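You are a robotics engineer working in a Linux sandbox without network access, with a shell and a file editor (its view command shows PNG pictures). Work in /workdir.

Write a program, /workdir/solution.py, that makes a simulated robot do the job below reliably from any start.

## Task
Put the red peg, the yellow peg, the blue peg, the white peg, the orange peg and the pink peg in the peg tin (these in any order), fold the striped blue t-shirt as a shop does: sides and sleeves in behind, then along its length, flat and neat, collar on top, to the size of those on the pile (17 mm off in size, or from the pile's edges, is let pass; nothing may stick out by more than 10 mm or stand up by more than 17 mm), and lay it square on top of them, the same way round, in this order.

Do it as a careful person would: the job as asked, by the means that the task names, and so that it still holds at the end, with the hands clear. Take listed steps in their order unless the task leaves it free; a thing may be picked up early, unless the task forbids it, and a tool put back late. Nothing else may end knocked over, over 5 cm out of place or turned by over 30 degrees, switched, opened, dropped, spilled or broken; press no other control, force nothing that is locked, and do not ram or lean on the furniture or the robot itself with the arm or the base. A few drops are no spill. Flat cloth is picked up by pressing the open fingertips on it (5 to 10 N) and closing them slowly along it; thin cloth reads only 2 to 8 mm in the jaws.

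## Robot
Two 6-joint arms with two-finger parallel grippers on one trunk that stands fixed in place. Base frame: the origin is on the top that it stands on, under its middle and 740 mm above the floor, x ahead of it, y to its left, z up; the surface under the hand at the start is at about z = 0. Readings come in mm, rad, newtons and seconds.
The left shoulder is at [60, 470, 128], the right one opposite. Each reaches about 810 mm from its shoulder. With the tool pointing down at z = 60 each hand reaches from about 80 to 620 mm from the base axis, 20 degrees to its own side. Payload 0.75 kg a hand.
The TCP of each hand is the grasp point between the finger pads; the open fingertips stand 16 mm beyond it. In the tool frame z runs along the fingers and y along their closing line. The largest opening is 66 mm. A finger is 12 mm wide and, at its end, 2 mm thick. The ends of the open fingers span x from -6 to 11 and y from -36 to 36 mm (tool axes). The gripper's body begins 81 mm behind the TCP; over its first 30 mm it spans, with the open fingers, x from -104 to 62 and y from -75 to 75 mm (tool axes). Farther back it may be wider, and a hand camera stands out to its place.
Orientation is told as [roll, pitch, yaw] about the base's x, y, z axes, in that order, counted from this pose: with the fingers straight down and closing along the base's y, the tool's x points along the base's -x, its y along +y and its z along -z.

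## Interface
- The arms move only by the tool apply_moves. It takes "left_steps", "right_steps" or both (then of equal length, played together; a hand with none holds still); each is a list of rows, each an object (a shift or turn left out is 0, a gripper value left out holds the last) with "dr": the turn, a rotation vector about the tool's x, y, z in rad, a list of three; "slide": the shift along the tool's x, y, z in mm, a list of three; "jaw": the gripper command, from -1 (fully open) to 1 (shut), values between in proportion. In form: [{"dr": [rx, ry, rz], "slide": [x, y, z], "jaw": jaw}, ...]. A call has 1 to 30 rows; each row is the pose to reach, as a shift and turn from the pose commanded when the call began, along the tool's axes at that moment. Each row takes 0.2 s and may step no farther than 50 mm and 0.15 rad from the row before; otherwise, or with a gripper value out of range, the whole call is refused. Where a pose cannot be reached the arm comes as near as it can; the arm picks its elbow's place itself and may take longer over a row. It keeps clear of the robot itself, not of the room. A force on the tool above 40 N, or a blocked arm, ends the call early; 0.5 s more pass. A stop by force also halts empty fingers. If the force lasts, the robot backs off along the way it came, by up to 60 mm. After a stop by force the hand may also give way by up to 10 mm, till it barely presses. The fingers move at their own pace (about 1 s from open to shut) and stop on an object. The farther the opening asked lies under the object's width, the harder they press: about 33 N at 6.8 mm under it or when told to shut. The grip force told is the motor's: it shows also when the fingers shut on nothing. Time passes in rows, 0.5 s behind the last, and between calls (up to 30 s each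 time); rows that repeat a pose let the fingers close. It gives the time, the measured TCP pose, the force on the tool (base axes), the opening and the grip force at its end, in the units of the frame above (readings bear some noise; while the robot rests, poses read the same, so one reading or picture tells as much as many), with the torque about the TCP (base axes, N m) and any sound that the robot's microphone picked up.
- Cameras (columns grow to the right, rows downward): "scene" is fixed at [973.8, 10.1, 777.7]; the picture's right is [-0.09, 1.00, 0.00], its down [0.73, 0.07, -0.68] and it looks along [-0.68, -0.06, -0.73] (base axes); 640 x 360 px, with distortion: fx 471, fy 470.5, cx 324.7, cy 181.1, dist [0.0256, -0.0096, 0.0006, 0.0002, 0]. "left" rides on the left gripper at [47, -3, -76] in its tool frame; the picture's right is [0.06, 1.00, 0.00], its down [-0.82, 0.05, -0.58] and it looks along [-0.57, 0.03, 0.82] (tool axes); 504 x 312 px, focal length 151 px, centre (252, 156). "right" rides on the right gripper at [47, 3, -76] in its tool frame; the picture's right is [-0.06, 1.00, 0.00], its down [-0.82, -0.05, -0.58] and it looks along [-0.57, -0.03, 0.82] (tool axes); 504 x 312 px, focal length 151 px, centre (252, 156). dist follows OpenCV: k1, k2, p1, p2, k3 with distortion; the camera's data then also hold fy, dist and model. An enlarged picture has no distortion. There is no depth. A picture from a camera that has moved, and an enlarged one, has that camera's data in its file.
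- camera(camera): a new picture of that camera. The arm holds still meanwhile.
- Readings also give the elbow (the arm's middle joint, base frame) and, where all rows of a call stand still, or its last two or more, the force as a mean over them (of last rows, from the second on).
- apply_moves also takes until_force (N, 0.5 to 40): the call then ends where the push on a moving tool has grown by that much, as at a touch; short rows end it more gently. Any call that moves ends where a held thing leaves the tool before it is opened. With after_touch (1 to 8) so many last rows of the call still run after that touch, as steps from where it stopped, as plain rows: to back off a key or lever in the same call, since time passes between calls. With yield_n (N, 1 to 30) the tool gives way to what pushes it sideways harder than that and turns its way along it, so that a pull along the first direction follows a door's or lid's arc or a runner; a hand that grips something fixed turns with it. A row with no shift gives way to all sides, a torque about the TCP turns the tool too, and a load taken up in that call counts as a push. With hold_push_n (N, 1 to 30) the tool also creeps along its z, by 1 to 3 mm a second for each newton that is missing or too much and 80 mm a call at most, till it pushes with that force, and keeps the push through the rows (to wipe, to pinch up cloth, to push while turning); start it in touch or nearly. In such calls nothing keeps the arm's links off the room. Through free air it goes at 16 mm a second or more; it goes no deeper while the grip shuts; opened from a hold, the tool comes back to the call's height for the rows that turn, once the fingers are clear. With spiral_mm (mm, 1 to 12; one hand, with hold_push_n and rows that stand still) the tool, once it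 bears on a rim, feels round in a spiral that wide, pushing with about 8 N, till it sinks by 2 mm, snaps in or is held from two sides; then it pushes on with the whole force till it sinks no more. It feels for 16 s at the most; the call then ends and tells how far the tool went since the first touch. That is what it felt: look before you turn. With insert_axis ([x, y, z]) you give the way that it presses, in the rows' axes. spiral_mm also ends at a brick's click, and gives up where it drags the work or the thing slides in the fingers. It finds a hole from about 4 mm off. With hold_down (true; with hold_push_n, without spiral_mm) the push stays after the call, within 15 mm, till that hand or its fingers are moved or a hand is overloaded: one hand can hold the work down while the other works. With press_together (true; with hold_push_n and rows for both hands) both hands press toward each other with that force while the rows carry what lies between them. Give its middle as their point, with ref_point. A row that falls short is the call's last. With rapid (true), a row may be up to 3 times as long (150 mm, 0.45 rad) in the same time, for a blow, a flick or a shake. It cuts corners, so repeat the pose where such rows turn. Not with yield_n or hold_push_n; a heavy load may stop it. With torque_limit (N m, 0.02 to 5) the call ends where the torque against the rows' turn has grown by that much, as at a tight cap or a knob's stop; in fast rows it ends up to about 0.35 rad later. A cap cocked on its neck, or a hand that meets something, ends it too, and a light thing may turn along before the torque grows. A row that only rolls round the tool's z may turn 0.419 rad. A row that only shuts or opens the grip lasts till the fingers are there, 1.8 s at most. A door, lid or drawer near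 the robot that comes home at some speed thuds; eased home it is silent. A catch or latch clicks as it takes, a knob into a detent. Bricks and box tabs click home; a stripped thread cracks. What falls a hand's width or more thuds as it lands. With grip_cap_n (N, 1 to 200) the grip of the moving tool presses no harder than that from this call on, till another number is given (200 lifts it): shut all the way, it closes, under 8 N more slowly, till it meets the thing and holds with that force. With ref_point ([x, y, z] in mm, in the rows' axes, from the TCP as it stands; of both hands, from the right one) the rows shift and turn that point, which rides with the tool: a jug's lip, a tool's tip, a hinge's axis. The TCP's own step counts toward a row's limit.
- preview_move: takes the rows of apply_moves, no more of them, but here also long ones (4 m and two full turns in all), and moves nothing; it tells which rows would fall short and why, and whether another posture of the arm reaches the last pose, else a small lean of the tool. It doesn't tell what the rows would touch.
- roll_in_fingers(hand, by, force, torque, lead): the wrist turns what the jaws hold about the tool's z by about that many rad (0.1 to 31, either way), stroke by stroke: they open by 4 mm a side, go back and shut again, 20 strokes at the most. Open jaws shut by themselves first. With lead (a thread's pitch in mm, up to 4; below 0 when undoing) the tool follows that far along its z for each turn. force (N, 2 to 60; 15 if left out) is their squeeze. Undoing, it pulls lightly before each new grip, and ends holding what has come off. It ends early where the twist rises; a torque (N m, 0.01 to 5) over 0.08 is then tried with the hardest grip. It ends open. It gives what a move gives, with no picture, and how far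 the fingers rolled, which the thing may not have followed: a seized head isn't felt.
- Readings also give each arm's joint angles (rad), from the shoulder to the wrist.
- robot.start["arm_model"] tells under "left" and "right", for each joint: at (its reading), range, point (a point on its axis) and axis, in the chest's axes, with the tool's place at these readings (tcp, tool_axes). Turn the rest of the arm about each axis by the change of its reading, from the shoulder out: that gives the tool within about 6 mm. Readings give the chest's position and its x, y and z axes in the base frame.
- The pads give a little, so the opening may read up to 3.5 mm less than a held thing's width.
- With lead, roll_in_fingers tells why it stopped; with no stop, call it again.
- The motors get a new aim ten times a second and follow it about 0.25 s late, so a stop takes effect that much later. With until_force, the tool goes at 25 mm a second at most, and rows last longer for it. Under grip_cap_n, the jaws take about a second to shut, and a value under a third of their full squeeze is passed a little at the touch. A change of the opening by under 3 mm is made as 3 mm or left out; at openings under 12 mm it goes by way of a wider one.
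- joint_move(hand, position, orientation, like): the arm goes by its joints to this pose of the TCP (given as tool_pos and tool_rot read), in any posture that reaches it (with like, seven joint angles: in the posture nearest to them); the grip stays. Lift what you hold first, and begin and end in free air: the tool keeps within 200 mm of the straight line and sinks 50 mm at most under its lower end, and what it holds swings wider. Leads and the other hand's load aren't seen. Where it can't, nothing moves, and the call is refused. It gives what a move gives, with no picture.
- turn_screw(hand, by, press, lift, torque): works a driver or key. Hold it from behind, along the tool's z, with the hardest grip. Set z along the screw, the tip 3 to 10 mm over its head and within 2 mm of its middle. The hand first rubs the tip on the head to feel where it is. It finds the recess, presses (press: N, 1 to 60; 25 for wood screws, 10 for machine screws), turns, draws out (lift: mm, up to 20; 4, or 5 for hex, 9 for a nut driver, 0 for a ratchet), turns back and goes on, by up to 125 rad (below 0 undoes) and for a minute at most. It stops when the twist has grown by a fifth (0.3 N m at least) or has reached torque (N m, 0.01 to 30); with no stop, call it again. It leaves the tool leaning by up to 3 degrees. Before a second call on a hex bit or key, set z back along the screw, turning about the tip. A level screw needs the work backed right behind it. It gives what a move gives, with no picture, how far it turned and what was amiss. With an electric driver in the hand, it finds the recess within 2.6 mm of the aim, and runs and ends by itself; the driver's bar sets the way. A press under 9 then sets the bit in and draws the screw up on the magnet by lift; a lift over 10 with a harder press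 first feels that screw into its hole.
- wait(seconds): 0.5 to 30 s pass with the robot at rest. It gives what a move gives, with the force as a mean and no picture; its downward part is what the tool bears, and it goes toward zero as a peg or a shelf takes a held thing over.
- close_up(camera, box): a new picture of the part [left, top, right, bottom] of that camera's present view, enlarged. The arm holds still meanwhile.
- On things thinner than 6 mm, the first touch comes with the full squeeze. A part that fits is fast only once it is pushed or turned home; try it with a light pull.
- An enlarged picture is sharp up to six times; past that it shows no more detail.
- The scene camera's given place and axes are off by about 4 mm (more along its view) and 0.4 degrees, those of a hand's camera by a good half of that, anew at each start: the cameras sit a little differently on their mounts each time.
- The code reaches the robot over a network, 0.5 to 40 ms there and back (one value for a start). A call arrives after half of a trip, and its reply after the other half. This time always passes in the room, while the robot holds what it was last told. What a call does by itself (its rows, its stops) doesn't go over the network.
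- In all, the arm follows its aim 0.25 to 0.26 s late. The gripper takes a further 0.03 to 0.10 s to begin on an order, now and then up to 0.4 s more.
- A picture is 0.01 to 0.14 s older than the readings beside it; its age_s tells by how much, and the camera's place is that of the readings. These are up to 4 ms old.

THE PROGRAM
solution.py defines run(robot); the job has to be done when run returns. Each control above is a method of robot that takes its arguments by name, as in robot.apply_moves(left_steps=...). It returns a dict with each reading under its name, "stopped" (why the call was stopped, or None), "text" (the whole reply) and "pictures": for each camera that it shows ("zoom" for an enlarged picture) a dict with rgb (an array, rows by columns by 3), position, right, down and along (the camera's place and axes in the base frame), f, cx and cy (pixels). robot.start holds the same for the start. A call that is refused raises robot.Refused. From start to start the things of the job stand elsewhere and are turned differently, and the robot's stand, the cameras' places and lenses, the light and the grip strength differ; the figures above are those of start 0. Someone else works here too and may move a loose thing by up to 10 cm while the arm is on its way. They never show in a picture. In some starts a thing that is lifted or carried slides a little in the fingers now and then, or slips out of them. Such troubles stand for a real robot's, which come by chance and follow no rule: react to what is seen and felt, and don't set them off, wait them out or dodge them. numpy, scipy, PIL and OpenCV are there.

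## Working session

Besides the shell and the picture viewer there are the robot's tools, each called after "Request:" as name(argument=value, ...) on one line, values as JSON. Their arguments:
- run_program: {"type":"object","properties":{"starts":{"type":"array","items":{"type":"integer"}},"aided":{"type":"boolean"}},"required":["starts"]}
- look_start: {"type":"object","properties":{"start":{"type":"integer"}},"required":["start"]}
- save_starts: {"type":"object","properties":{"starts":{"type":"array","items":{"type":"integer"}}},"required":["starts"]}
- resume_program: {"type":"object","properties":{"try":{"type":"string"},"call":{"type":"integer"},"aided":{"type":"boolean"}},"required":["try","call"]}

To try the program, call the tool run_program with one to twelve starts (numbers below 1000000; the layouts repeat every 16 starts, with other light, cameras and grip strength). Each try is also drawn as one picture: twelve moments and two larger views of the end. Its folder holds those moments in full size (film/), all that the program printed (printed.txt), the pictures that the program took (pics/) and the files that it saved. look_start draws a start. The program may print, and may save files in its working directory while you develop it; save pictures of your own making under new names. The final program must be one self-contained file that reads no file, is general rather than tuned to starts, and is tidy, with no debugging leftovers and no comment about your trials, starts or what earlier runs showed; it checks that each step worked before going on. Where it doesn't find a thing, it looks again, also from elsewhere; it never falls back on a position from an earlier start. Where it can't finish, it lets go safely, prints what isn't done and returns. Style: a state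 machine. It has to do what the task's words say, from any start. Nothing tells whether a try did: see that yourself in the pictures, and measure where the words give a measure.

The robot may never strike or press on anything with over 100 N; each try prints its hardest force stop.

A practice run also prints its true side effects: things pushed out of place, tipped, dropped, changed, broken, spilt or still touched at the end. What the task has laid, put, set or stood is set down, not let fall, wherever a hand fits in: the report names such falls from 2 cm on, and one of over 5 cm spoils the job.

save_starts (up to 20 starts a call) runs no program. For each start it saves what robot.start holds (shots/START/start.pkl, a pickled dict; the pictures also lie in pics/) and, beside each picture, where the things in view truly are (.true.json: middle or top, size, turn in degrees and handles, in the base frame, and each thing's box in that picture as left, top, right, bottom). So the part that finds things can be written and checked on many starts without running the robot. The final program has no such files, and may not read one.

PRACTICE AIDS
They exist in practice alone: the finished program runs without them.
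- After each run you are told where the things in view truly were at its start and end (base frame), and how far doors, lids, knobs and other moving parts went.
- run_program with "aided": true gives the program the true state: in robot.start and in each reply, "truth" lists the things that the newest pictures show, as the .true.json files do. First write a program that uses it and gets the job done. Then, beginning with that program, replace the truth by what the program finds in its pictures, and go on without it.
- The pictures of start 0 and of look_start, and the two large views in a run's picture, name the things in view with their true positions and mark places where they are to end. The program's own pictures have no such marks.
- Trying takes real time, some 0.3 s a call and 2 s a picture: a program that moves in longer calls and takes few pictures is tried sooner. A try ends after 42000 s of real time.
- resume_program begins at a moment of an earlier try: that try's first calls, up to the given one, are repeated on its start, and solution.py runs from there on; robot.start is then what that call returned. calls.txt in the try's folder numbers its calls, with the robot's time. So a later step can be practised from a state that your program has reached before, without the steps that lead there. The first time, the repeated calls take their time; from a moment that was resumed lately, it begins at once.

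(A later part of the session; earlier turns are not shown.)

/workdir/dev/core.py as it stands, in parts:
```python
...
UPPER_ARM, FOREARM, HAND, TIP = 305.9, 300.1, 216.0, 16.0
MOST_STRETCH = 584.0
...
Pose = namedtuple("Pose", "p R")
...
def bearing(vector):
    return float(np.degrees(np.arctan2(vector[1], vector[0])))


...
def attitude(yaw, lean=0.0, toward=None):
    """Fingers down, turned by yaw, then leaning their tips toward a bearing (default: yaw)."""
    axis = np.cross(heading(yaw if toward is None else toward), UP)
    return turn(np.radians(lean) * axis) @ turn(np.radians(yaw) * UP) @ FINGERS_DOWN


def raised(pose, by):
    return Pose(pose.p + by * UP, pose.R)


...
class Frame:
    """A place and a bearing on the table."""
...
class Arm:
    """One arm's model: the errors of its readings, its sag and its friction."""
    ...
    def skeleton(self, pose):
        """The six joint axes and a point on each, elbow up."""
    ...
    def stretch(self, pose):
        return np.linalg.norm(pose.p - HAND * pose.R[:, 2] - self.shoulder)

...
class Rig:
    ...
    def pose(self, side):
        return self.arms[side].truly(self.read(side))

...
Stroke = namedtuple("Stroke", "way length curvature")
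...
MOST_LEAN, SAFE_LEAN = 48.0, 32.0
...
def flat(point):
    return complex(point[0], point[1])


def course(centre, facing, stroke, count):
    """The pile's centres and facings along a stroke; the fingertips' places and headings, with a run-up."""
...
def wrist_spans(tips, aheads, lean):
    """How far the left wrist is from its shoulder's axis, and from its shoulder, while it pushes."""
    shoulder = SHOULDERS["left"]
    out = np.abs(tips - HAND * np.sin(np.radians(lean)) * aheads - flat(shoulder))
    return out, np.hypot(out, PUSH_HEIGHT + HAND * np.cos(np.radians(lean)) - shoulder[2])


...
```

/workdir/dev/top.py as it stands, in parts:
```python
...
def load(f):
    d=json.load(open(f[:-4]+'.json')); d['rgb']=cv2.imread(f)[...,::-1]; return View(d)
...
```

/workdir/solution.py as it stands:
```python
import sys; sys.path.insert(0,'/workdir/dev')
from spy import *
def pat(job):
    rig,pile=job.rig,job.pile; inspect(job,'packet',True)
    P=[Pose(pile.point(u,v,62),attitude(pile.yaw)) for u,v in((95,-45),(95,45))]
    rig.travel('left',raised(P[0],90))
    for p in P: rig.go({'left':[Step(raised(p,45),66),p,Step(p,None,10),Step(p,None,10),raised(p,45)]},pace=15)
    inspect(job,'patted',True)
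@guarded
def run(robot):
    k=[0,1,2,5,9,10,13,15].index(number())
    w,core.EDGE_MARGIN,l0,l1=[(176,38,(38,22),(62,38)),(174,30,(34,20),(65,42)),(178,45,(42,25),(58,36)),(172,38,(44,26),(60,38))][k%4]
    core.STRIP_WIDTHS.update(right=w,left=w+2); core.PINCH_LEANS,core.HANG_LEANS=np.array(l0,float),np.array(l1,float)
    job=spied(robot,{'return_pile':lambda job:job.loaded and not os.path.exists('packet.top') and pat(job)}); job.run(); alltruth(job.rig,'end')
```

```bash
cd /workdir/dev; cat parts/52_pegs.py parts/60_strip.py harness.py tops.py sides.py strips.py dry2.py sub.py
```

```text
# ---------------------------------------------------------------- handling pegs

PEG_HEIGHT, TIN_FLOOR, CARRY_HEIGHT = 17.0, 4.0, 85.0
PEG_WIDTHS = (7.0, 24.0)        # what the jaws read on a peg
# Places in the tin (u, v, layer): four pegs across its floor, two crosswise on top of them.
SLOTS = ((-42, 0, 0), (42, 0, 0), (-14, 0, 0), (14, 0, 0), (0, -20, 1), (0, 20, 1))

Grasp = namedtuple("Grasp", "pose yaw lean")


def outward(arm, frame, turned=0.0):
    """The frame, turned by an angle and pointing away from the arm's shoulder."""
    return facing_like(frame.moved(yaw=turned), bearing(frame.origin - arm.shoulder))


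def tip_height(lean, roll=0.0):
    return 4.0 + 10.0 * np.sin(np.radians(abs(lean))) + 18.0 * np.sin(np.radians(abs(roll)))


def plan_grasp(arm, peg):
    """The most upright grasp within reach that closes across the peg's middle."""
    options = sorted(((spin / 11) ** 2 + (lean / 24) ** 2 + (roll / 5) ** 2, spin, lean, roll)
                     for spin in np.arange(-40.0, 41.0, 4.0) for lean in np.arange(-30.0, 46.0, 3.0)
                     for roll in np.arange(-12.0, 13.0, 2.0))
    for _, spin, lean, roll in options:
        yaw = outward(arm, peg).yaw + spin
        pose = Pose(peg.point(0, 0, tip_height(lean, roll)),
                    attitude(yaw, np.hypot(lean, roll), yaw + bearing((lean, roll))))
        if arm.stretch(pose) <= MOST_STRETCH:
            return Grasp(pose, yaw, lean)
    raise Trouble("a peg lies out of reach")


def over(grasp, by):
    way = UP - grasp.pose.R[:, 2]
    return Pose(grasp.pose.p + by * way / np.linalg.norm(way), grasp.pose.R)


def come_down(rig, side, pose, clearance, **options):
    """Lowers a hand onto a pose, correcting on the way for how far it trails its command."""
    rig.go({side: [raised(pose, clearance)] * 3}, pace=22)
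    error = raised(pose, clearance).p - rig.pose(side).p
    rig.arms[side].trim[:3] += 0.5 * np.clip(error, -8, 8)
    rig.go({side: [pose] * 2}, pace=10, **options)


def holds_peg(rig, side):
    return PEG_WIDTHS[0] < rig.width(side) < PEG_WIDTHS[1]


def held_offset(rig, side, view, grasp, colour):
    """How far the held peg's middle lies beyond the fingertips, judged by its near end."""
    hand = rig.pose(side)
    level = Pose(tip_height(grasp.lean) * UP, attitude(0, grasp.lean))
    back = level.R @ hand.R.T
    as_if_laid = view.placed(level.p + back @ (view.position - hand.p), back @ view.axes)
    plan = Plan(as_if_laid, Sheet(Frame((0, 0), 0), (-70, 0), (-14, 14), 1.0, 4.0))
    rows = np.flatnonzero(plan.where(colour).sum(1) >= 3)
    return float(plan.sheet.u[rows[0], 0]) + 40.0 if len(rows) > 8 else 0.0


def set_down_pose(arm, tin, slot, grasp, offset):
    u, v, layer = slot
    way = outward(arm, Frame(tin.point(u, v), tin.yaw), 0.0 if layer else 90.0)
    lean = np.clip(grasp.lean, -36.0, 36.0)
    height = TIN_FLOOR + layer * PEG_HEIGHT + tip_height(lean) + 1.5
    return Pose(way.point(-offset, 0, height), attitude(way.yaw, lean))


# ---------------------------------------------------------------- the folded shirt

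def overhead(views, sheet, classify):
    """What the views show on a sheet, each point from the camera most nearly above it."""
    best, steepest = None, np.zeros(sheet.u.shape)
    for view in views:
        seen, known = view.sample(classify(view.rgb), sheet.points)
        rays = view.position - sheet.points
        steepness = known * rays[..., 2] / np.linalg.norm(rays, axis=2)
        best = seen if best is None else np.where((steepness > steepest)[..., None], seen, best)
        steepest = np.maximum(steepness, steepest)
    return best, steepest > 0


def largest_blob(mask):
    count, labels, stats, _ = cv2.connectedComponentsWithStats(mask.astype(np.uint8))
    if count < 2:
        raise Trouble("the shirt is not where it was laid")
    contours, _ = cv2.findContours((labels == 1 + np.argmax(stats[1:, 4])).astype(np.uint8),
                                   cv2.RETR_EXTERNAL, cv2.CHAIN_APPROX_NONE)
    return cv2.fillPoly(np.zeros(mask.shape, np.uint8), contours, 1) > 0


def extents(blob, values):
    """The least and the greatest value in each row of a blob."""
    return np.where(blob, values, np.inf).min(1), np.where(blob, values, -np.inf).max(1)


Strip = namedtuple("Strip", "frame length width")


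def measure_strip(views, frame):
    """The shirt with its sides folded in: its frame and its size."""
    for _ in range(2):
        sheet = Sheet(frame, (-490, 35), (-160, 160), 1.0, 9.0)
        seen, known = overhead(views, sheet, blue_and_wood)
        blob = largest_blob(known & (seen[..., 1] < 0.5))
        u = sheet.u[:, 0]
        right, left = extents(blob, sheet.v)
        rows = (u > -385) & (u < -40) & blob.any(1)
        if rows.sum() < 200:
            raise Trouble("the shirt does not lie at full length")
        slope, middle = np.polyfit(u[rows], (left[rows] + right[rows]) / 2, 1)
        neck, hem = (np.median(ends[np.abs(sheet.v[0] - middle - slope * end) < 25])
                     for ends, end in zip(extents(blob.T, sheet.u.T), (-435, 0)))
        shift = (neck + 435 + hem) / 2
        frame = frame.moved(shift, middle + slope * shift, np.degrees(np.arctan(slope)))
    rows = (u > -385) & (u < -8)
    return Strip(frame, hem - neck, float(np.median((left - right)[rows])))


def measure_packet(view, pile):
    """How far the folded shirt reaches beyond the pile's edges: at the collar, the fold, the right and the left."""
    plan = Plan(view, Sheet(pile, (-170, 170), (-150, 150), 1.0, 56.0))
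    blue = plan.where("cloth") & ~plan.where("cream")
    last_stripe = plan.grown(blue, STRIPE_WIDTH + 4) & plan.where("cream") & (plan.sheet.u > 60)
    blob = largest_blob(sum(plan.blobs(blue | last_stripe, 2000, np.inf, 25.0, 7.0), np.zeros(blue.shape)))
    u, v = plan.sheet.u[blob], plan.sheet.v[blob]
    return np.array([-u.min(), u.max(), -v.min(), v.max()]) - np.repeat([PILE_LENGTH, PILE_WIDTH], 2) / 2
import os,pickle,time,re,sys
sys.path.insert(0,'/workdir/dev')
from core import *
PAST_FINGERS=past_fingers(66)
np.set_printoptions(precision=1,suppress=True,linewidth=200)
T0=time.time()
def number(): return int(re.search(r'start(\d+)',os.getcwd()).group(1))
def log(*a):
    with open('log.txt','a') as f: print(*a,file=f)
def state(rig,tag,sides=('left','right')):
    for s in sides:
        p=rig.pose(s);g=rig.goal(s)
        log(f"{tag} t={rig.reply['clock']} rt={time.time()-T0:.0f} {s[0]} p={p.p} e={p.p-g.p} er={np.degrees(turn_between(g.R,p.R))} F={np.array(rig.reply[s+'_contact_force'])} w={rig.width(s)}")
def snap(rig,c=(340,100,60),half=380,tag=''):
    v=View(rig.cam); uv=v.project(np.array(c,float)); d=(np.array(c)-v.position)@v.axes[:,2]
    w=min(half*v.focal[0]/d,320);h=w*9/16
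    u=np.clip(uv[0],w,640-w); vv=np.clip(uv[1],h,360-h)
    r=rig.robot.close_up(camera='scene',box=[int(u-w),int(vv-h),int(u+w),int(vv+h)])
    truth(r,tag)
def truth(r,tag=''):
    for t in r.get('truth') or []:
        if 'striped' in t['name']: log('  T',tag,'top',t['top_z'],'open',t['lies_open'],'own',np.array(t['own_corners']).astype(int).tolist(),'neck',t['neck'],{k:v for k,v in t.items() if k not in('name','box','centre','top_z','lies_open','own_corners','neck','corners')} or '')
def setup(robot):
    rig=Rig(robot); rig.cam=robot.start['pictures']['scene']; fn=f'/workdir/dev/cache/{number()%16}.pkl'
    if os.path.exists(fn):
        (o,y),vals=pickle.load(open(fn,'rb')); shirt=Frame(o,y)
        for a,v in zip(rig.arms.values(),vals): a.offsets,a.shift,a.mount=v
    else:
        park(rig); v=rig.picture('scene'); f,sc=find_open_shirt(v); f=frame_seen_from(f,v,register(v,*shirt_pattern(f))[0]); S=[]
        for s in rig.arms:
            S+=sight_shirt(rig,s,f); rig.jump(s,PARKED[s])
        shirt,m=calibrate(rig,S,f); log('cal',len(S),np.array(m),shirt.origin,shirt.yaw)
        pickle.dump(((shirt.origin,shirt.yaw),[(a.offsets,a.shift,a.mount) for a in rig.arms.values()]),open(fn,'wb'))
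    for a in rig.arms.values(): log('  ',np.degrees(a.offsets),a.shift,a.mount[:3])
    for s in rig.arms: rig.arms[s].goal=rig.pose(s)
    return rig,shirt
def keep(rig,name,extra=None):
    pickle.dump((rig.arms,rig.cam,extra),open(name+'.pkl','wb')); log('keep',name,'t',rig.reply['clock'])
def restore(robot,fn):
    rig=Rig(robot); rig.arms,rig.cam,extra=pickle.load(open(fn,'rb')); return rig,extra
def travel(rig,s,p): rig.travel(s,p)
def release(rig,sides,opening=66,dz=80):
    rig.play({s:[Step(rig.goal(s),opening)] for s in sides})
    rig.go({s:[raised(rig.goal(s),dz)] for s in sides},pace=20)
def park(rig):
    for s in rig.arms: travel(rig,s,PARKED[s])
def views(rig,poses,name=None):
    rig.go({s:[p,p] for s,p in poses.items()},pace=45)
    out=[]
    for s in poses:
        told=rig.picture(s); out.append(rig.arms[s].camera(rig.read(s),told))
    if name: pickle.dump(out,open(name+'.views','wb'))
    return out
import traceback
def guarded(f):
    def run(robot):
        try: f(robot)
        except Exception as e:
            log(traceback.format_exc()); print('EXC',repr(e)[:200])
    return run
def alltruth(rig,tag=''):
    r=rig.robot.camera(camera='scene')
    for t in r['truth']:
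        if 'folded' in t['name']: log('  P',tag,t['name'],t['centre'],t['yaw'])
    truth(r,tag)
def things(rig,*cams):
    out={}
    for c in cams:
        for t in rig.robot.camera(camera=c)['truth']: out[t['name']]=t
    return out
def shot(rig,side,pose,name):
    travel(rig,side,pose); r=rig.robot.camera(camera=side); v=rig.arms[side].camera(rig.read(side),View(r['pictures'][side]))
    pickle.dump((v,r.get('truth')),open(name+'.shot','wb')); return v,{t['name']:t for t in r.get('truth') or []}

DRY=os.getcwd().startswith('/tmp/tmp')
def zoomed(rig,side,frame,hu,hv,z):
    v=rig.look(side); q=v.project(np.array([frame.point(a,b,z) for a in(-hu,hu) for b in(-hv,hv)]))
    box=np.r_[np.maximum(q.min(0),0),np.minimum(q.max(0),(504,312))]
    return v if DRY else rig.look(side,box)
def record(rig):
    """logs every picture as a pickled view, with the truth"""
    n=[0]; pic=rig.picture
    def picture(cam,box=None):
        v=pic(cam,box); w=rig.arms[cam].camera(rig.read(cam),v) if cam in rig.arms else v
        n[0]+=1; pickle.dump((w,cam,box,rig.pose(cam) if cam in rig.arms else None),open(f'v{n[0]:03d}.view','wb')); log('   view',n[0],cam,box); return v
    rig.picture=picture
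def F(f): return f and f'({f.origin[0]:.0f},{f.origin[1]:.0f},{f.yaw:.0f})'
"""tops.py name[,name] k run... : packets from above, with the pile's box and the 17 mm band"""
import sys,pickle,glob,cv2,numpy as np,os
from ov import *
names=sys.argv[1].split(','); k=float(sys.argv[2]); ims=[]
for pat in sys.argv[3:]:
    for r in sorted(glob.glob('/workdir/runs/'+pat)):
        for n in names:
            if not os.path.exists(f'{r}/{n}.top'): continue
            v,f=pickle.load(open(f'{r}/{n}.top','rb')); im,sh=ortho(v,f,150,130,55,k); box(im,sh,f); box(im,sh,f,131.5,111.5,(0,0,255)); box(im,sh,f,97.5,77.5,(0,0,255))
            cv2.putText(im,r.split('start')[1]+' '+n,(3,14),0,.5,(0,0,0)); ims.append(im)
c=min(len(ims),max(1,int(1700/ims[0].shape[1])))
while len(ims)%c: ims.append(np.zeros_like(ims[0]))
cv2.imwrite('/workdir/dev/m.png',np.vstack([np.hstack(ims[i:i+c]) for i in range(0,len(ims),c)]))
"""sides.py name run... : packets from the side, drawn on the pile's middle plane with height lines at 42, 63, 80"""
import sys,pickle,glob,cv2,numpy as np,os
from core import *
ims=[]
for pat in sys.argv[2:]:
  for r in sorted(glob.glob('/workdir/runs/'+pat)):
    fn=f'{r}/{sys.argv[1]}.side'
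    if not os.path.exists(fn): continue
    v,f=pickle.load(open(fn,'rb')); k=2.6
    z,u=np.meshgrid(np.arange(110,-20,-1/k),np.arange(-160,160,1/k),indexing='ij'); P=f.origin+u[...,None]*f.u+z[...,None]*UP-40*f.v
    im=v.sample(v.rgb,P)[0][...,::-1].copy()
    for h in (42,63,80): cv2.line(im,(0,int((110-h)*k)),(2000,int((110-h)*k)),(0,255,0),1)
    cv2.putText(im,r.split('start')[1],(3,14),0,.5,(0,0,255)); ims.append(im)
while len(ims)%2: ims.append(ims[0]*0)
cv2.imwrite('m1.png',np.vstack([np.hstack(ims[i:i+2]) for i in range(0,len(ims),2)]))
"""strips.py run... : the strips from above"""
import sys,pickle,glob,cv2,numpy as np,re
from core import *
ims=[]
for pat in sys.argv[1:]:
  for r in sorted(glob.glob('/workdir/runs/'+pat)):
    m=re.search(r'view (\d+) left None\n   view (\d+) right None\n    measure_strip (.*)',open(r+'/log.txt').read())
    if not m: continue
    vs=[pickle.load(open(f'{r}/v{int(i):03d}.view','rb'))[0] for i in m.groups()[:2]]
    sh=Sheet(Frame((545,40),-1),(-480,30),(-125,125),1/.85,9); im=overhead(vs,sh,lambda a:a.astype(np.float32))[0][...,::-1].astype(np.uint8).copy()
    for v in (-88,88): cv2.line(im,(int((v+125)*.85),0),(int((v+125)*.85),999),(0,255,0),1)
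    cv2.putText(im,r.split('start')[1]+' '+m.group(3).split()[-1],(3,14),0,.5,(0,0,255)); ims.append(im)
cv2.imwrite('m.png',np.hstack(ims))
"""reach check of the cloth moves on every layout, with the truth for pictures"""
import sys,os,tempfile,pickle
sys.argv=sys.argv[:1]; exec(open('/workdir/dev/dry.py').read())
from core import *
H=[(391,589,-7),(316,586,30),(396,592,19),(387,627,31),(362,616,11),(351,577,-27),(388,586,-24),(480,472,7),(370,608,20),(419,562,33),(408,571,8),(309,608,-6),(354,540,16),(423,569,18),(449,590,2),(307,586,-11)]
for n in range(16):
    f=Fake(n); job=Job(f); rig=job.rig
    job.shirt=Frame(*[(s.origin,s.yaw) for s in [Frame(*pickle.load(open(f'/workdir/dev/cache/{n}.pkl','rb'))[0])]][0])
    t=[t for t in f.truth if t['name']=='peg tin']; job.tin=Frame(t[0]['centre'],t[0]['yaw']+90) if t else Frame((200,-200),0)
    core.locate_open_shirt=lambda v:job.shirt; core.measure_strip=lambda v,p:Strip(p,430,176); core.measure_packet=lambda *a:np.zeros(4)
    job.pile=Frame(H[n],H[n][2]); job.sight_pile=lambda:None
    pp=core.pinch; core.pinch=lambda rig,P,o:(print('  ',n,{s:(p.p.round().tolist(),round(np.degrees(np.arccos(min(1,-p.R[2,2])))),round(bearing(p.R[:,1])-90)) for s,p in P.items()}) if o==40 else 0,pp(rig,P,o))
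    st=job.fold_sides
    while st: st=st()
    core.pinch=pp; print(n,job.to_do,round(f.t),job.strip.frame.origin)
def sub(f,*pairs):
    f=f if f.startswith('/') else '/workdir/dev/'+f
    s=open(f).read()
    for a,b in pairs:
        assert s.count(a)>=1,(f,a); s=s.replace(a,b)
    open(f,'w').write(s)
def between(f,a,b,new):
    f=f if f.startswith('/') else '/workdir/dev/'+f
    s=open(f).read(); i=s.index(a); j=s.index(b,i) if b else len(s)
    open(f,'w').write(s[:i]+new+s[j:])
```

```bash
cd /workdir/runs; ls | tail -12; ls 018_start5; for s in 5 2 15 13; do echo == $s; grep -n -E "plan_strokes|push_pile|PRINT|find_pile|find_loaded" 018_start$s/log.txt; done; tail -30 018_start5/calls.txt | cut -c1-400
```

```text
017_start15
017_start2
017_start5
017_start9
018_start0
018_start1
018_start10
018_start13
018_start15
018_start2
018_start5
018_start9
calls.txt
fetch_pile.pkl
film
film.png
fold_sides.pkl
log.txt
pics
printed.txt
return_pile.pkl
solution.py
v001.view
v002.view
v003.view
v004.view
v005.view
v006.view
v007.view
v008.view
v009.view
v010.view
v011.view
v012.view
v013.view
v014.view
v015.view
v016.view
v017.view
v018.view
v019.view
v020.view
v021.view
v022.view
v023.view
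v024.view
v025.view
v026.view
v027.view
v028.view
v029.view
v030.view
v031.view
v032.view
v033.view
v034.view
v035.view
v036.view
== 5
100:    find_pile (355,578,-26)
102:    find_pile (355,578,-27)
103:    plan_strokes [(-90, 357, 29)]
104:PRINT fetch_pile: a hand fell short of its goal
107:    find_pile (355,579,-26)
108:    plan_strokes [(-90, 357, 28)]
109:PRINT fetch_pile: a hand fell short of its goal
112:    find_pile (354,578,-26)
113:    plan_strokes [(-90, 356, 28)]
114:PRINT fetch_pile: a hand fell short of its goal
116:    plan_strokes []
117:PRINT Not done: lay the folded shirt square on the pile
== 2
100:    find_pile (393,597,20)
101:    plan_strokes [(-90, 372, -27), (180, 152, 10)]
102:    push_pile (433,231,-7)
104:    find_pile (436,238,-4)
105:    plan_strokes [(180, 156, 7)]
106:    push_pile (280,240,2)
108:    find_pile (268,243,-0)
109:    plan_strokes []
122:PRINT check_packet: the shirt reaches [8.0, -4.0, 10.0, 20.0] mm beyond the pile's edges
126:PRINT check_packet: the shirt reaches [8.0, -4.0, 10.0, 20.0] mm beyond the pile's edges
136:    plan_strokes [(0, 149, -12), (90, 375, 31)]
137:    push_pile (416,227,-12)
139:    find_loaded_pile (411,220,-22)
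140:    plan_strokes [(90, 231, 33), (90, 156, 9)]
141:PRINT return_pile: a hand fell short of its goal
143:    plan_strokes [(90, 231, 33), (90, 156, 9)]
144:PRINT return_pile: a hand fell short of its goal
146:    plan_strokes [(90, 231, 33), (90, 156, 9)]
147:PRINT return_pile: a hand fell short of its goal
148:PRINT Not done: lay the folded shirt square on the pile; put the pile back in its place
== 15
106:    find_pile (313,586,-10)
108:    find_pile (312,586,-12)
109:    plan_strokes [(0, 11, -2), (-90, 352, 13)]
110:    push_pile (323,584,-13)
112:    find_pile (334,583,-11)
113:    plan_strokes [(-90, 353, 7)]
114:    push_pile (287,234,-4)
116:    find_pile (291,237,-2)
117:    plan_strokes []
139:    plan_strokes [(90, 349, -6)]
140:PRINT return_pile: a hand fell short of its goal
142:    plan_strokes [(90, 349, -6)]
143:PRINT return_pile: a hand fell short of its goal
145:    plan_strokes [(90, 349, -6)]
146:PRINT return_pile: a hand fell short of its goal
147:PRINT Not done: put the pile back in its place
== 13
100:    find_pile (426,574,19)
101:    plan_strokes [(180, 120, -25), (-90, 332, 3)]
102:PRINT fetch_pile: a hand fell short of its goal
105:    find_pile (394,561,17)
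106:    plan_strokes [(-90, 340, -21), (180, 150, 5)]
107:    push_pile (430,225,-5)
109:    find_pile (435,231,-1)
110:    plan_strokes [(180, 155, 2)]
111:    push_pile (280,232,1)
113:    find_pile (271,234,-1)
114:    plan_strokes []
136:    plan_strokes [(0, 154, -18), (90, 375, 38)]
137:    push_pile (421,206,-20)
139:    find_loaded_pile (427,217,-15)
140:    plan_strokes [(90, 79, 3), (90, 284, 31)]
141:    push_pile (445,294,-12)
143:    find_loaded_pile (449,307,-18)
144:    plan_strokes [(90, 274, 42)]
145:    push_pile (434,575,24)
147:    find_loaded_pile (431,591,20)
148:    plan_strokes []
149:PRINT Done.
125 167.9 s joint_move
126 169.1 s apply_moves
127 170.4 s apply_moves
128 172.0 s apply_moves
129 173.7 s apply_moves
130 175.2 s apply_moves
131 178.4 s apply_moves
132 183.5 s apply_moves
133 186.5 s apply_moves
134 187.8 s apply_moves
135 189.0 s apply_moves
136 192.8 s apply_moves
137 192.8 s camera
138 192.8 s camera
139 194.9 s joint_move
140 194.9 s camera
141 196.1 s joint_move
142 196.1 s camera
143 198.6 s apply_moves
144 199.3 s apply_moves
145 200.4 s joint_move
146 200.5 s camera
147 202.9 s apply_moves
148 203.7 s apply_moves
149 204.8 s joint_move
150 204.8 s camera
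151 207.2 s apply_moves
152 208.0 s apply_moves
153 209.0 s apply_moves
154 209.0 s camera
```

```bash
cd /workdir/dev; cat kin.py; cat dry.py; python3 - <<'E'
import pickle,glob
d=pickle.load(open(glob.glob('/workdir/shots/0/start.pkl')[0],'rb'))
import pprint; pprint.pprint(d['arm_model']['left'],width=200)
E
cat /workdir/runs/018_start5/printed.txt
```

```text
import numpy as np
from scipy.spatial.transform import Rotation as Rot
IDX=[0,1,3,4,5,6]
def chain(m,q):
    "axes, points, tcp, R in base frame"
    R=np.eye(3);t=np.zeros(3);ax=[];pt=[]
    for i in IDX:
        a=np.array(m['axis'][i]);a=a/np.linalg.norm(a);p=np.array(m['point'][i])
        ax.append(R@a);pt.append(R@p+t+[0,0,128])
        Ri=Rot.from_rotvec(a*(q[i]-m['at'][i])).as_matrix()
        t=t+R@(p-Ri@p);R=R@Ri
    return np.array(ax),np.array(pt),R@m['tcp']+t+[0,0,128],R@np.array(m['tool_axes']).T
"""dry.py start [start...] : runs solution.py against a kinematic stand-in to catch crashes and reach trouble"""
import sys,os,pickle,runpy,tempfile,json,numpy as np,copy
from scipy.spatial.transform import Rotation as Ro
sys.path.insert(0,'/workdir/dev'); import core
FD=np.diag([-1.,1,-1]); SH={'left':np.array([60,470,128.]),'right':np.array([60,-470,128.])}
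class Fake:
    class Refused(Exception): pass
    def __init__(s,n):
        s.start=pickle.load(open(f'/workdir/shots/{n%16}/start.pkl','rb')); s.t=0; s.calls=0; s.pics=0
        s.P={h:(np.array(s.start[h+'_tool_pos'],float),Ro.from_euler('xyz',s.start[h+'_tool_rot']).as_matrix()@FD) for h in SH}; s.w={h:66. for h in SH}
        import glob
        tj=json.load(open(glob.glob(f'/workdir/shots/{n%16}/pics/*scene.true.json')[0])); s.truth=tj if isinstance(tj,list) else next(v for v in tj.values() if isinstance(v,list))
        s.start['truth']=s.truth
    def rep(s):
        s.calls+=1; r={'stopped':None,'text':'','clock':round(s.t,1),'pictures':{},'truth':s.truth}
        for h,(p,R) in s.P.items():
            A=core.Arm(h); q=core.Pose(p+16*R[:,2],R); p,R=A.bent(q,A.sag(q)); p=p-16*R[:,2]
            r[h+'_tool_pos']=p.tolist(); r[h+'_tool_rot']=Ro.from_matrix(R@FD).as_euler('xyz').tolist(); r[h+'_contact_force']=[0,0,0]; r[h+'_gripper_width']=max(s.w[h],4.5); r[h+'_gripper_force']=0
        return r
    def chk(s,h,p,R):
        w=p-200*R[:,2]; d=np.linalg.norm(w-SH[h])
        if d>600: print('  REACH',s.calls,h,p.round(),round(d))
        low=min((p+R@[x,y,-81])[2] for x in(-104,62) for y in(-75,75))
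        if low<0: print('  BODY LOW',s.calls,h,p.round(),round(low))
    def apply_moves(s,left_steps=None,right_steps=None,**k):
        n=0
        for h,st in(('left',left_steps),('right',right_steps)):
            if not st: continue
            assert 1<=len(st)<=30; n=len(st); p0,R0=s.P[h]; lp,lR=p0,R0
            for r in st:
                p=p0+R0@np.array(r.get('slide',[0,0,0])); R=R0@Ro.from_rotvec(r.get('dr',[0,0,0])).as_matrix()
                assert np.linalg.norm(p-lp)<=50 and Ro.from_matrix(R@lR.T).magnitude()<=.15
                s.chk(h,p,R); lp,lR=p,R
                if 'jaw' in r: s.w[h]=33*(1-r['jaw'])
            s.P[h]=(lp,lR)
        s.t+=.2*n+.5; return s.rep()
    def joint_move(s,hand,position,orientation,like=None):
        s.P[hand]=(np.array(position),Ro.from_euler('xyz',orientation).as_matrix()@FD); s.chk(hand,*s.P[hand]); s.t+=2; return s.rep()
    def wait(s,seconds): s.t+=seconds; return s.rep()
    def camera(s,camera): r=s.rep(); s.pics+=1; r['pictures']={camera:s.start['pictures'][camera]}; return r
    def close_up(s,camera,box): r=s.rep(); s.pics+=1; r['pictures']={'zoom':s.start['pictures'][camera]}; return r
for n in map(int,sys.argv[1:]):
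    d=tempfile.mkdtemp(suffix=f'_start{n}'); os.chdir(d); f=Fake(n)
    runpy.run_path('/workdir/solution.py')['run'](f); print(n,'ok',f.calls,'calls',round(f.t),'s',f.pics,'pics',d)
{'at': [0.96395, 0.58067, 0.0, 0.80146, 0.00175, 1.78425, 0.95487],
 'axis': [[0.0, 0.0, -1.0], [0.8215, 0.5702, 0.0], [0.0, 0.0, 0.0], [0.8215, 0.5702, 0.0], [-0.5601, 0.8069, -0.1876], [0.8217, 0.57, -0.0017], [0.0156, -0.0194, 0.9997]],
 'point': [[60.0, 470.0, -48.0], [60.0, 470.0, 0.0], [60.0, 470.0, 0.0], [182.2, 293.9, 218.2], [294.3, 132.5, 255.7], [350.3, 51.8, 274.5], [348.7, 53.9, 169.7]],
 'range': [[-3.05433, 3.05433], [-1.81514, 1.22173], [0.0, 0.0], [0.03491, 3.10669], [-3.05433, 3.05433], [-1.8326, 2.19911], [-3.05433, 3.05433]],
 'slides': [False, False, False, False, False, False, False],
 'tcp': [347.2, 55.7, 74.8],
 'tool_axes': [[-0.9999, 0.0086, 0.0149], [0.0089, 0.9998, 0.0192], [-0.0148, 0.0194, -0.9997]]}
fetch_pile: a hand fell short of its goal
fetch_pile: a hand fell short of its goal
fetch_pile: a hand fell short of its goal
Not done: lay the folded shirt square on the pile
```

```bash
cd /workdir/dev; cat > t9.py <<'E'
from core import *
np.set_printoptions(precision=2,suppress=True,linewidth=200)
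A=Arm('left')
def q(pose):
    ax,pv=A.skeleton(pose); across,along,pitch=ax[1],ax[3],ax[4]
    sa=lambda a,b,n:np.arctan2(np.cross(a,b)@n,a@b)
    up=(pv[2]-pv[1])/UPPER_ARM
    return np.array([-np.radians(bearing(pv[3]-pv[0])),np.arcsin(up[2]),np.arccos(up@along),sa(across,pitch,-along),np.arccos(along@pose.R[:,2]),sa(pitch,pose.R[:,1],-pose.R[:,2])])
for name,P,S in (('5',(355,578,-26),(-90,357,28)),('13',(426,574,19),(180,120,-25)),('2',(411,220,-22),(90,231,33)),('15',(291,237,-2),(90,349,-6)),('ok13',(427,217,-15),(90,79,3)),('ok15',(334,583,-11),(-90,353,7)),('ok2',(436,238,-4),(180,156,7))):
    pile=Frame(P,P[2]); stroke=Stroke(S[0],S[1],np.radians(S[2])/S[1])
    centres, facings, tips, aheads = course(flat(pile.origin), flat(pile.u), stroke, 5)
    lean = next((lean for lean in np.arange(MOST_LEAN, 0, -2.0) if wrist_spans(tips, aheads, lean)[1].max() < MOST_STRETCH), 0.0)
    poses = [Pose(np.array([tip.real, tip.imag, 10]), attitude(np.angle(ahead, True), lean)) for tip, ahead in zip(tips, aheads)]
    print(name,lean)
    for p in [raised(poses[0],130)]+poses+[raised(poses[-1],130)]: print('  ',p.p.round(),q(p),round(A.stretch(p)))
E
python3 t9.py
```

```text
5 48.0
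   [397. 695. 140.] [-0.74  0.61  0.68  0.37  2.27 -2.64] 572
   [397. 695.  10.] [-0.74  0.48  0.86  0.3   1.97 -2.76] 550
   [382. 665.  10.] [-0.71  0.58  1.08  0.31  1.86 -2.77] 520
   [337. 586.  10.] [-0.68  0.85  1.59  0.4   1.59 -2.74] 425
   [302. 501.  10.] [-0.6   1.05  1.97  0.55  1.36 -2.7 ] 335
   [278. 413.  10.] [-0.42  1.22  2.27  0.79  1.16 -2.65] 255
   [265. 322.  10.] [-0.06  1.34  2.46  1.18  0.93 -2.58] 201
   [265. 322. 140.] [-0.06  1.36  2.28  0.89  1.27 -1.97] 254
13 12.0
   [574. 586. 140.] [-0.23  0.43  0.11  0.02  2.1  -3.03] 613
   [574. 586.  10.] [-0.23  0.46  0.6   0.02  1.64 -3.04] 579
   [542. 576.  10.] [-0.23  0.61  0.89  0.02  1.5  -3.04] 546
   [513. 555.  10.] [-0.19  0.73  1.12  0.01  1.4  -3.11] 514
   [482. 537.  10.] [-0.15  0.84  1.31 -0.01  1.31  3.1 ] 481
   [448. 523.  10.] [-0.12  0.94  1.49 -0.03  1.24  3.03] 446
   [414. 513.  10.] [-0.1   1.04  1.65 -0.04  1.17  2.96] 411
   [414. 513. 140.] [-0.1   1.21  1.43 -0.04  1.56  2.95] 458
2 44.0
   [388.  96. 140.] [ 1.08  0.36  0.16 -0.71  2.19  1.97] 604
   [388.  96.  10.] [ 1.08  0.35  0.57 -0.59  1.85  2.25] 582
   [400. 127.  10.] [ 1.04  0.45  0.78 -0.59  1.74  2.27] 561
   [431. 181.  10.] [ 0.91  0.49  0.86 -0.58  1.72  2.31] 551
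   [455. 239.  10.] [ 0.79  0.54  0.95 -0.57  1.69  2.35] 539
   [469. 300.  10.] [ 0.65  0.59  1.04 -0.56  1.66  2.38] 526
   [475. 363.  10.] [ 0.52  0.63  1.13 -0.55  1.63  2.41] 512
   [475. 363. 140.] [ 0.52  0.79  0.96 -0.59  1.91  2.23] 538
15 48.0
   [284. 114. 140.] [ 1.17  0.55  0.56 -0.43  2.3   2.54] 582
   [284. 114.  10.] [ 1.17  0.43  0.77 -0.35  1.99  2.69] 562
   [285. 147.  10.] [ 1.15  0.54  1.   -0.35  1.88  2.71] 532
   [287. 234.  10.] [ 1.07  0.78  1.46 -0.41  1.64  2.71] 452
   [291. 321.  10.] [ 0.96  0.96  1.79 -0.5   1.45  2.69] 378
   [297. 408.  10.] [ 0.79  1.1   2.06 -0.65  1.29  2.66] 312
   [306. 495.  10.] [ 0.54  1.21  2.25 -0.86  1.12  2.6 ] 262
   [306. 495. 140.] [ 0.54  1.57  2.09 -0.76  1.49  2.21] 304
ok13 34.0
   [401.  96. 140.] [ 1.01  0.37  0.11 -0.53  2.19  2.08] 611
   [401.  96.  10.] [ 1.01  0.37  0.54 -0.44  1.81  2.3 ] 584
   [410. 128.  10.] [ 0.96  0.49  0.77 -0.44  1.69  2.31] 562
   [416. 147.  10.] [ 0.93  0.53  0.85 -0.45  1.64  2.31] 551
   [422. 166.  10.] [ 0.9   0.57  0.93 -0.46  1.6   2.31] 541
   [428. 185.  10.] [ 0.87  0.61  1.   -0.46  1.57  2.31] 531
   [433. 204.  10.] [ 0.83  0.64  1.07 -0.47  1.53  2.31] 522
   [433. 204. 140.] [ 0.83  0.77  0.85 -0.49  1.84  2.15] 552
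ok15 48.0
   [354. 705. 140.] [-0.88  0.79  0.99  0.42  2.1  -2.57] 533
   [354. 705.  10.] [-0.88  0.62  1.14  0.37  1.8  -2.7 ] 510
   [348. 672.  10.] [-0.85  0.7   1.31  0.39  1.72 -2.71] 481
   [330. 586.  10.] [-0.75  0.9   1.68  0.47  1.51 -2.69] 404
   [314. 499.  10.] [-0.6   1.05  1.97  0.61  1.34 -2.66] 334
   [301. 412.  10.] [-0.38  1.17  2.19  0.8   1.17 -2.61] 278
   [291. 324.  10.] [-0.06  1.24  2.31  1.07  1.   -2.54] 244
   [291. 324. 140.] [-0.06  1.51  2.15  0.87  1.32 -2.05] 289
ok2 0.0
   [580. 236. 140.] [ 0.42  0.44  0.11 -0.    1.89 -2.79] 614
   [580. 236.  10.] [ 0.42  0.47  0.61 -0.    1.44 -2.79] 578
   [547. 238.  10.] [ 0.44  0.62  0.88  0.    1.31 -2.77] 548
   [508. 244.  10.] [ 0.47  0.75  1.13  0.    1.19 -2.71] 511
   [469. 248.  10.] [ 0.5   0.87  1.34  0.    1.1  -2.65] 475
   [429. 251.  10.] [ 0.54  0.97  1.51  0.    1.03 -2.58] 440
   [390. 253.  10.] [ 0.58  1.07  1.67  0.    0.97 -2.51] 407
   [390. 253. 140.] [ 0.58  1.23  1.44  0.    1.37 -2.51] 456
```

```bash
cd /workdir/runs; for s in 0 1 10 9 13 15; do echo == $s; grep -E "T packet|foll|shut|find_pile|measure_strip|measure_packet" 018_start$s/log.txt | tail -14 | cut -c1-220; done; cd ../dev; python3 sides.py packet '018_start*'; cat hang.py
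```

```text
== 0
    measure_strip (558,37,-0) 417.0 178.0
    find_pile (394,589,-5)
    find_pile (377,235,3)
    find_pile (278,232,1)
    shut t=235.7 rt=1263 l p=[338.   88.4   7. ] e=[-2.3 -0.4  1. ] er=[-0.3  0.2 -0.1] F=[-1.4  3.5 13.3] w=7.0
    shut t=235.7 rt=1263 r p=[341.5 -15.    9.2] e=[ 1.9 -1.9  3.2] er=[ 0.7 -0.  -0.3] F=[ 1.   1.  13.7] w=7.2
    foll t=240.1 rt=1402 l p=[124.5 283.3 278.8] e=[-2.1 -0.   1.8] er=[-1.   0.2  0. ] F=[ 0.9 -8.6  4.2] w=6.7
    foll t=240.1 rt=1402 r p=[126.7 164.5 279.7] e=[-2.1 -2.8  2.7] er=[0.3 0.1 0.3] F=[-0.5 -9.7 -5.3] w=6.7
    foll t=244.3 rt=1526 l p=[360.6 285.8  64.9] e=[-3.  -1.9 -1.1] er=[-0.5  0.1  0.2] F=[-7.6  2.1 -0.6] w=6.7
    foll t=244.3 rt=1526 r p=[359.6 173.1  67.4] e=[-6.2  1.4  1.4] er=[0.6 0.4 0.1] F=[-12.4 -17.9   0.4] w=6.8
    foll t=249.3 rt=1623 l p=[375.6 312.7 151.1] e=[-0.5 -0.3  1.1] er=[-0.4  0.2 -0. ] F=[ 0.2  0.1 -5. ] w=49.6
    foll t=249.3 rt=1623 r p=[378.6 146.4 150.6] e=[-0.6 -0.6  0.6] er=[ 0.3 -0.2 -0.1] F=[ 7.  10.5 -2.4] w=50.5
    measure_packet [-4.5 -5.5  6.5 -6.5]
  T packet top 81.0 open 0.26 own [[190, 186, 46], [204, 241, 61], [235, 220, 51], [233, 270, 74]] neck [177.0, 227.0, 43.0] 
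== 1
    find_pile (330,581,30)
    find_pile (330,580,29)
    find_pile (425,240,5)
    find_pile (272,232,-1)
    shut t=228.1 rt=1248 l p=[333.9  97.3   7.2] e=[ 1.2 -1.7  1.2] er=[-0.5 -0.1  0.3] F=[ 1.5  0.4 13.5] w=7.4
    shut t=228.1 rt=1248 r p=[331.7  -7.9   9.5] e=[0.8 1.2 3.5] er=[ 0.5 -0.3 -0.2] F=[ 1.2 -1.7 13.3] w=6.7
    foll t=232.3 rt=1404 l p=[123.5 287.9 277.1] e=[ 0.8 -3.6  0.1] er=[-0.9 -0.1 -0.5] F=[ 1.6 -6.6  3.8] w=7.0
    foll t=232.3 rt=1404 r p=[118.7 171.5 280.2] e=[-1.8  2.   3.2] er=[0.7 0.2 0.4] F=[ 0.5 -7.2 -3.4] w=6.6
    foll t=236.8 rt=1556 l p=[359.4 282.9  65.9] e=[-0.2 -4.5 -0.1] er=[-0.7  0.4  0.1] F=[-6.5  2.   0.3] w=7.0
    foll t=236.8 rt=1556 r p=[352.4 170.3  69.5] e=[-5.1  4.9  3.5] er=[0.7 0.1 0.2] F=[-10.1 -16.1  -0.9] w=6.6
    foll t=241.9 rt=1679 l p=[373.8 311.4 149.1] e=[ 0.7 -0.8 -0.9] er=[-0.2  0.1  0. ] F=[ 0.3 -0.9 -4.8] w=50.6
    foll t=241.9 rt=1679 r p=[370.7 143.7 148.8] e=[ 0.6  3.5 -1.2] er=[ 0.2 -0.1 -0.1] F=[ 4.6  8.8 -2.3] w=49.8
    measure_packet [-1.5 -4.5  4.5 -8.5]
  T packet top 81.0 open 0.25 own [[203, 201, 56], [191, 254, 56], [239, 231, 47], [223, 296, 70]] neck [163.0, 236.0, 43.0] 
== 10
    measure_strip (549,33,-2) 418.5 179.0
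    find_pile (410,574,9)
    find_pile (438,240,3)
    find_pile (271,237,-1)
    shut t=227.0 rt=1246 l p=[333.   98.9   6.6] e=[-0.2 -1.2  0.6] er=[-0.2  0.2  0.2] F=[-2.   3.8 13. ] w=6.5
    shut t=227.0 rt=1246 r p=[330.1 -18.7   6.5] e=[0.8 0.1 0.5] er=[ 0.4  0.1 -0.5] F=[ 0.1 -1.2 11.5] w=6.8
    foll t=231.2 rt=1397 l p=[121.1 297.7 278.3] e=[-0.8 -3.   1.3] er=[-0.9 -0.2 -0.4] F=[ 0.4 -5.   4.5] w=6.1
    foll t=231.2 rt=1397 r p=[119.5 168.2 278.8] e=[-1.1  0.5  1.8] er=[0.4 0.2 0.2] F=[ 0.3 -9.3 -3.9] w=6.5
    foll t=235.6 rt=1535 l p=[359.4 295.9  66.4] e=[ 0.5 -2.6  0.4] er=[-0.4  0.3  0.1] F=[-6.3  3.  -1.2] w=6.1
    foll t=235.6 rt=1535 r p=[353.9 167.6  68.4] e=[-3.8  2.2  2.4] er=[0.2 0.1 0.1] F=[-11.3 -18.6  -1.4] w=6.5
    foll t=239.3 rt=1610 l p=[373.  321.6 150. ] e=[ 0.8 -1.7  0. ] er=[-0.2 -0.1  0.3] F=[-0.1 -0.3 -4.6] w=50.0
    foll t=239.3 rt=1610 r p=[370.6 142.8 151.2] e=[0.2 2.5 1.2] er=[ 0.5 -0.   0.1] F=[ 6.4 13.1 -0.1] w=50.4
    measure_packet [-2.5 -3.5  4.5 -4.5]
  T packet top 77.0 open 0.27 own [[195, 186, 47], [196, 248, 57], [236, 239, 58], [245, 293, 68]] neck [172.0, 242.0, 43.0] 
== 9
    find_pile (418,561,34)
    find_pile (311,499,29)
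    find_pile (386,238,7)
    find_pile (277,232,3)
    shut t=236.7 rt=1329 l p=[332.3  87.9   7.5] e=[ 0.2 -1.3  1.5] er=[-0.4 -0.1  0.4] F=[-0.1  3.  11.4] w=6.8
    shut t=236.7 rt=1329 r p=[331.5   0.6   7. ] e=[-1.5  0.4  1. ] er=[ 0.3  0.2 -0.3] F=[ 0.5 -0.2 10.9] w=8.0
    foll t=240.9 rt=1465 l p=[123.5 268.6 279.6] e=[-0.9 -2.1  2.6] er=[-0.7 -0.1 -0.1] F=[ 4.3 -3.8  3.9] w=6.0
    foll t=240.9 rt=1465 r p=[128.8 168.2 279.4] e=[-1.9  0.3  2.4] er=[0.3 0.2 0.3] F=[-1.4 -9.5 -5.2] w=7.5
    foll t=245.5 rt=1606 l p=[360.8 281.8  65.5] e=[-0.2 -3.2 -0.5] er=[-0.2  0.4  0.3] F=[-6.5  2.5  0.6] w=6.0
    foll t=245.5 rt=1606 r p=[363.5 186.5  70.1] e=[-3.7  4.3  4.1] er=[ 0.7 -0.1  0.3] F=[-3.7 -4.3  1.2] w=7.5
    foll t=249.2 rt=1675 l p=[372.  309.4 149.3] e=[-0.5 -1.4 -0.7] er=[-0.2 -0.2  0. ] F=[-0.1  0.2 -4.7] w=49.5
    foll t=249.2 rt=1675 r p=[381.4 157.9 145.5] e=[-0.3 -0.1 -4.5] er=[ 0.   0.2 -0.1] F=[ 2.7  3.6 -4.4] w=49.8
    measure_packet [-3.5 -2.5 -1.5  0.5]
  T packet top 84.0 open 0.25 own [[230, 200, 51], [213, 277, 62], [245, 229, 59], [237, 296, 74]] neck [180.0, 245.0, 43.0] 
== 13
    find_pile (426,574,19)
    find_pile (394,561,17)
    find_pile (435,231,-1)
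    find_pile (271,234,-1)
    shut t=226.7 rt=1213 l p=[330.  76.  11.] e=[ 1.6 -2.9  5. ] er=[-0.9 -0.5  0. ] F=[-0.9 -1.  16. ] w=6.3
    shut t=226.7 rt=1213 r p=[329.1   9.7  10.2] e=[1.4 1.9 4.2] er=[ 0.5 -0.2 -0.3] F=[ 1.4 -0.4 12.6] w=6.3
    foll t=230.9 rt=1367 l p=[120.6 275.4 278.6] e=[-1.2 -1.   1.6] er=[-1.  -0.1 -0.3] F=[ 1.9 -8.5  4.3] w=4.0
    foll t=230.9 rt=1367 r p=[116.  194.3 278.3] e=[-3.8  2.9  1.3] er=[ 0.3 -0.1  0.5] F=[-0.4 -9.5 -4.8] w=5.9
    foll t=235.1 rt=1494 l p=[358.3 265.4  65.9] e=[-0.5 -5.1 -0.1] er=[-0.5  0.3 -0. ] F=[-8.2  1.7  0. ] w=4.0
    foll t=235.1 rt=1494 r p=[351.  190.4  70.2] e=[-5.7  4.8  4.2] er=[0.7 0.1 0.3] F=[-10.4 -16.1  -1. ] w=5.9
    foll t=238.7 rt=1573 l p=[373.2 293.1 149.7] e=[ 0.9 -2.2 -0.3] er=[-0.1  0.4  0.4] F=[-0.7 -0.8 -5.6] w=49.5
    foll t=238.7 rt=1573 r p=[370.1 163.4 144.8] e=[ 1.1  3.1 -5.2] er=[-0.1  0.   0.2] F=[-0.4  1.8 -6.2] w=49.5
    measure_packet [ 0.5  0.5 -4.5 12.5]
  T packet top 81.0 open 0.25 own [[173, 186, 46], [201, 279, 46], [201, 190, 64], [239, 295, 74]] neck [167.0, 239.0, 43.0] 
== 15
    find_pile (313,586,-10)
    find_pile (312,586,-12)
    find_pile (334,583,-11)
    find_pile (291,237,-2)
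    shut t=232.0 rt=1284 l p=[329.4  90.1   6.4] e=[-1.  -1.4  0.4] er=[-0.3  0.2 -0.1] F=[ 0.9 -1.6 12.5] w=7.0
    shut t=232.0 rt=1284 r p=[331.4   5.8  12.9] e=[0.6 2.3 6.9] er=[ 0.8 -0.2 -0.9] F=[-1.2 -1.  11.4] w=6.4
    foll t=236.4 rt=1434 l p=[140.4 284.  278.2] e=[-1.9 -4.6  1.2] er=[-0.7  0.1 -0.6] F=[ 1.7 -9.4  4.8] w=6.2
    foll t=236.4 rt=1434 r p=[135.1 188.5 279.8] e=[-4.3  1.8  2.8] er=[0.9 0.1 0.1] F=[-0.5 -9.8 -4.6] w=5.9
    foll t=240.6 rt=1574 l p=[377.9 276.8  66. ] e=[-1.2 -5.2 -0. ] er=[-0.7  0.5 -0.4] F=[-8.8  0.8  0.1] w=6.2
    foll t=240.6 rt=1574 r p=[367.2 185.1  70.2] e=[-9.1  5.   4.2] er=[1.1 0.2 0.3] F=[-11.9 -15.7   0.6] w=5.9
    foll t=244.7 rt=1664 l p=[395.4 306.1 150.9] e=[ 2.5 -0.5  0.9] er=[-0.3  0.2  0. ] F=[ 0.5 -0.7 -5.6] w=49.6
    foll t=244.7 rt=1664 r p=[387.5 156.5 144.5] e=[-1.1  1.8 -5.5] er=[-0.3  0.2 -0.2] F=[-0.2 -0.6 -5.5] w=50.3
    measure_packet [ 2.5 -2.5 -0.5 -1.5]
  T packet top 81.0 open 0.24 own [[213, 221, 55], [204, 250, 57], [263, 226, 52], [280, 311, 54]] neck [188.0, 257.0, 43.0] 
"""hang.py index width run... : the index-th scene zoom of each run"""
import sys,glob,cv2,numpy as np,json
idx=[int(i) for i in sys.argv[1].split(',')]; W=int(sys.argv[2]); ims=[]
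for i in idx:
  for pat in sys.argv[3:]:
    for r in sorted(glob.glob('/workdir/runs/'+pat)):
        fs=[f for f in sorted(glob.glob(r+'/pics/*zoom.png')) if json.load(open(f[:-4]+'.json'))['position'][2]>600]
        if not -len(fs)<=i<len(fs): continue
        im=cv2.imread(fs[i]); h,w=im.shape[:2]; im=cv2.resize(im[:,w//2-h*5//8:w//2+h*5//8],(W,W*4//5),interpolation=cv2.INTER_AREA); cv2.putText(im,r.split('start')[1],(3,14),0,.5,(0,0,255)); ims.append(im)
c=min(len(ims),1700//W)
while len(ims)%c: ims.append(np.zeros_like(ims[0]))
cv2.imwrite('/workdir/dev/m1.png',np.vstack([np.hstack(ims[i:i+c]) for i in range(0,len(ims),c)]))
```

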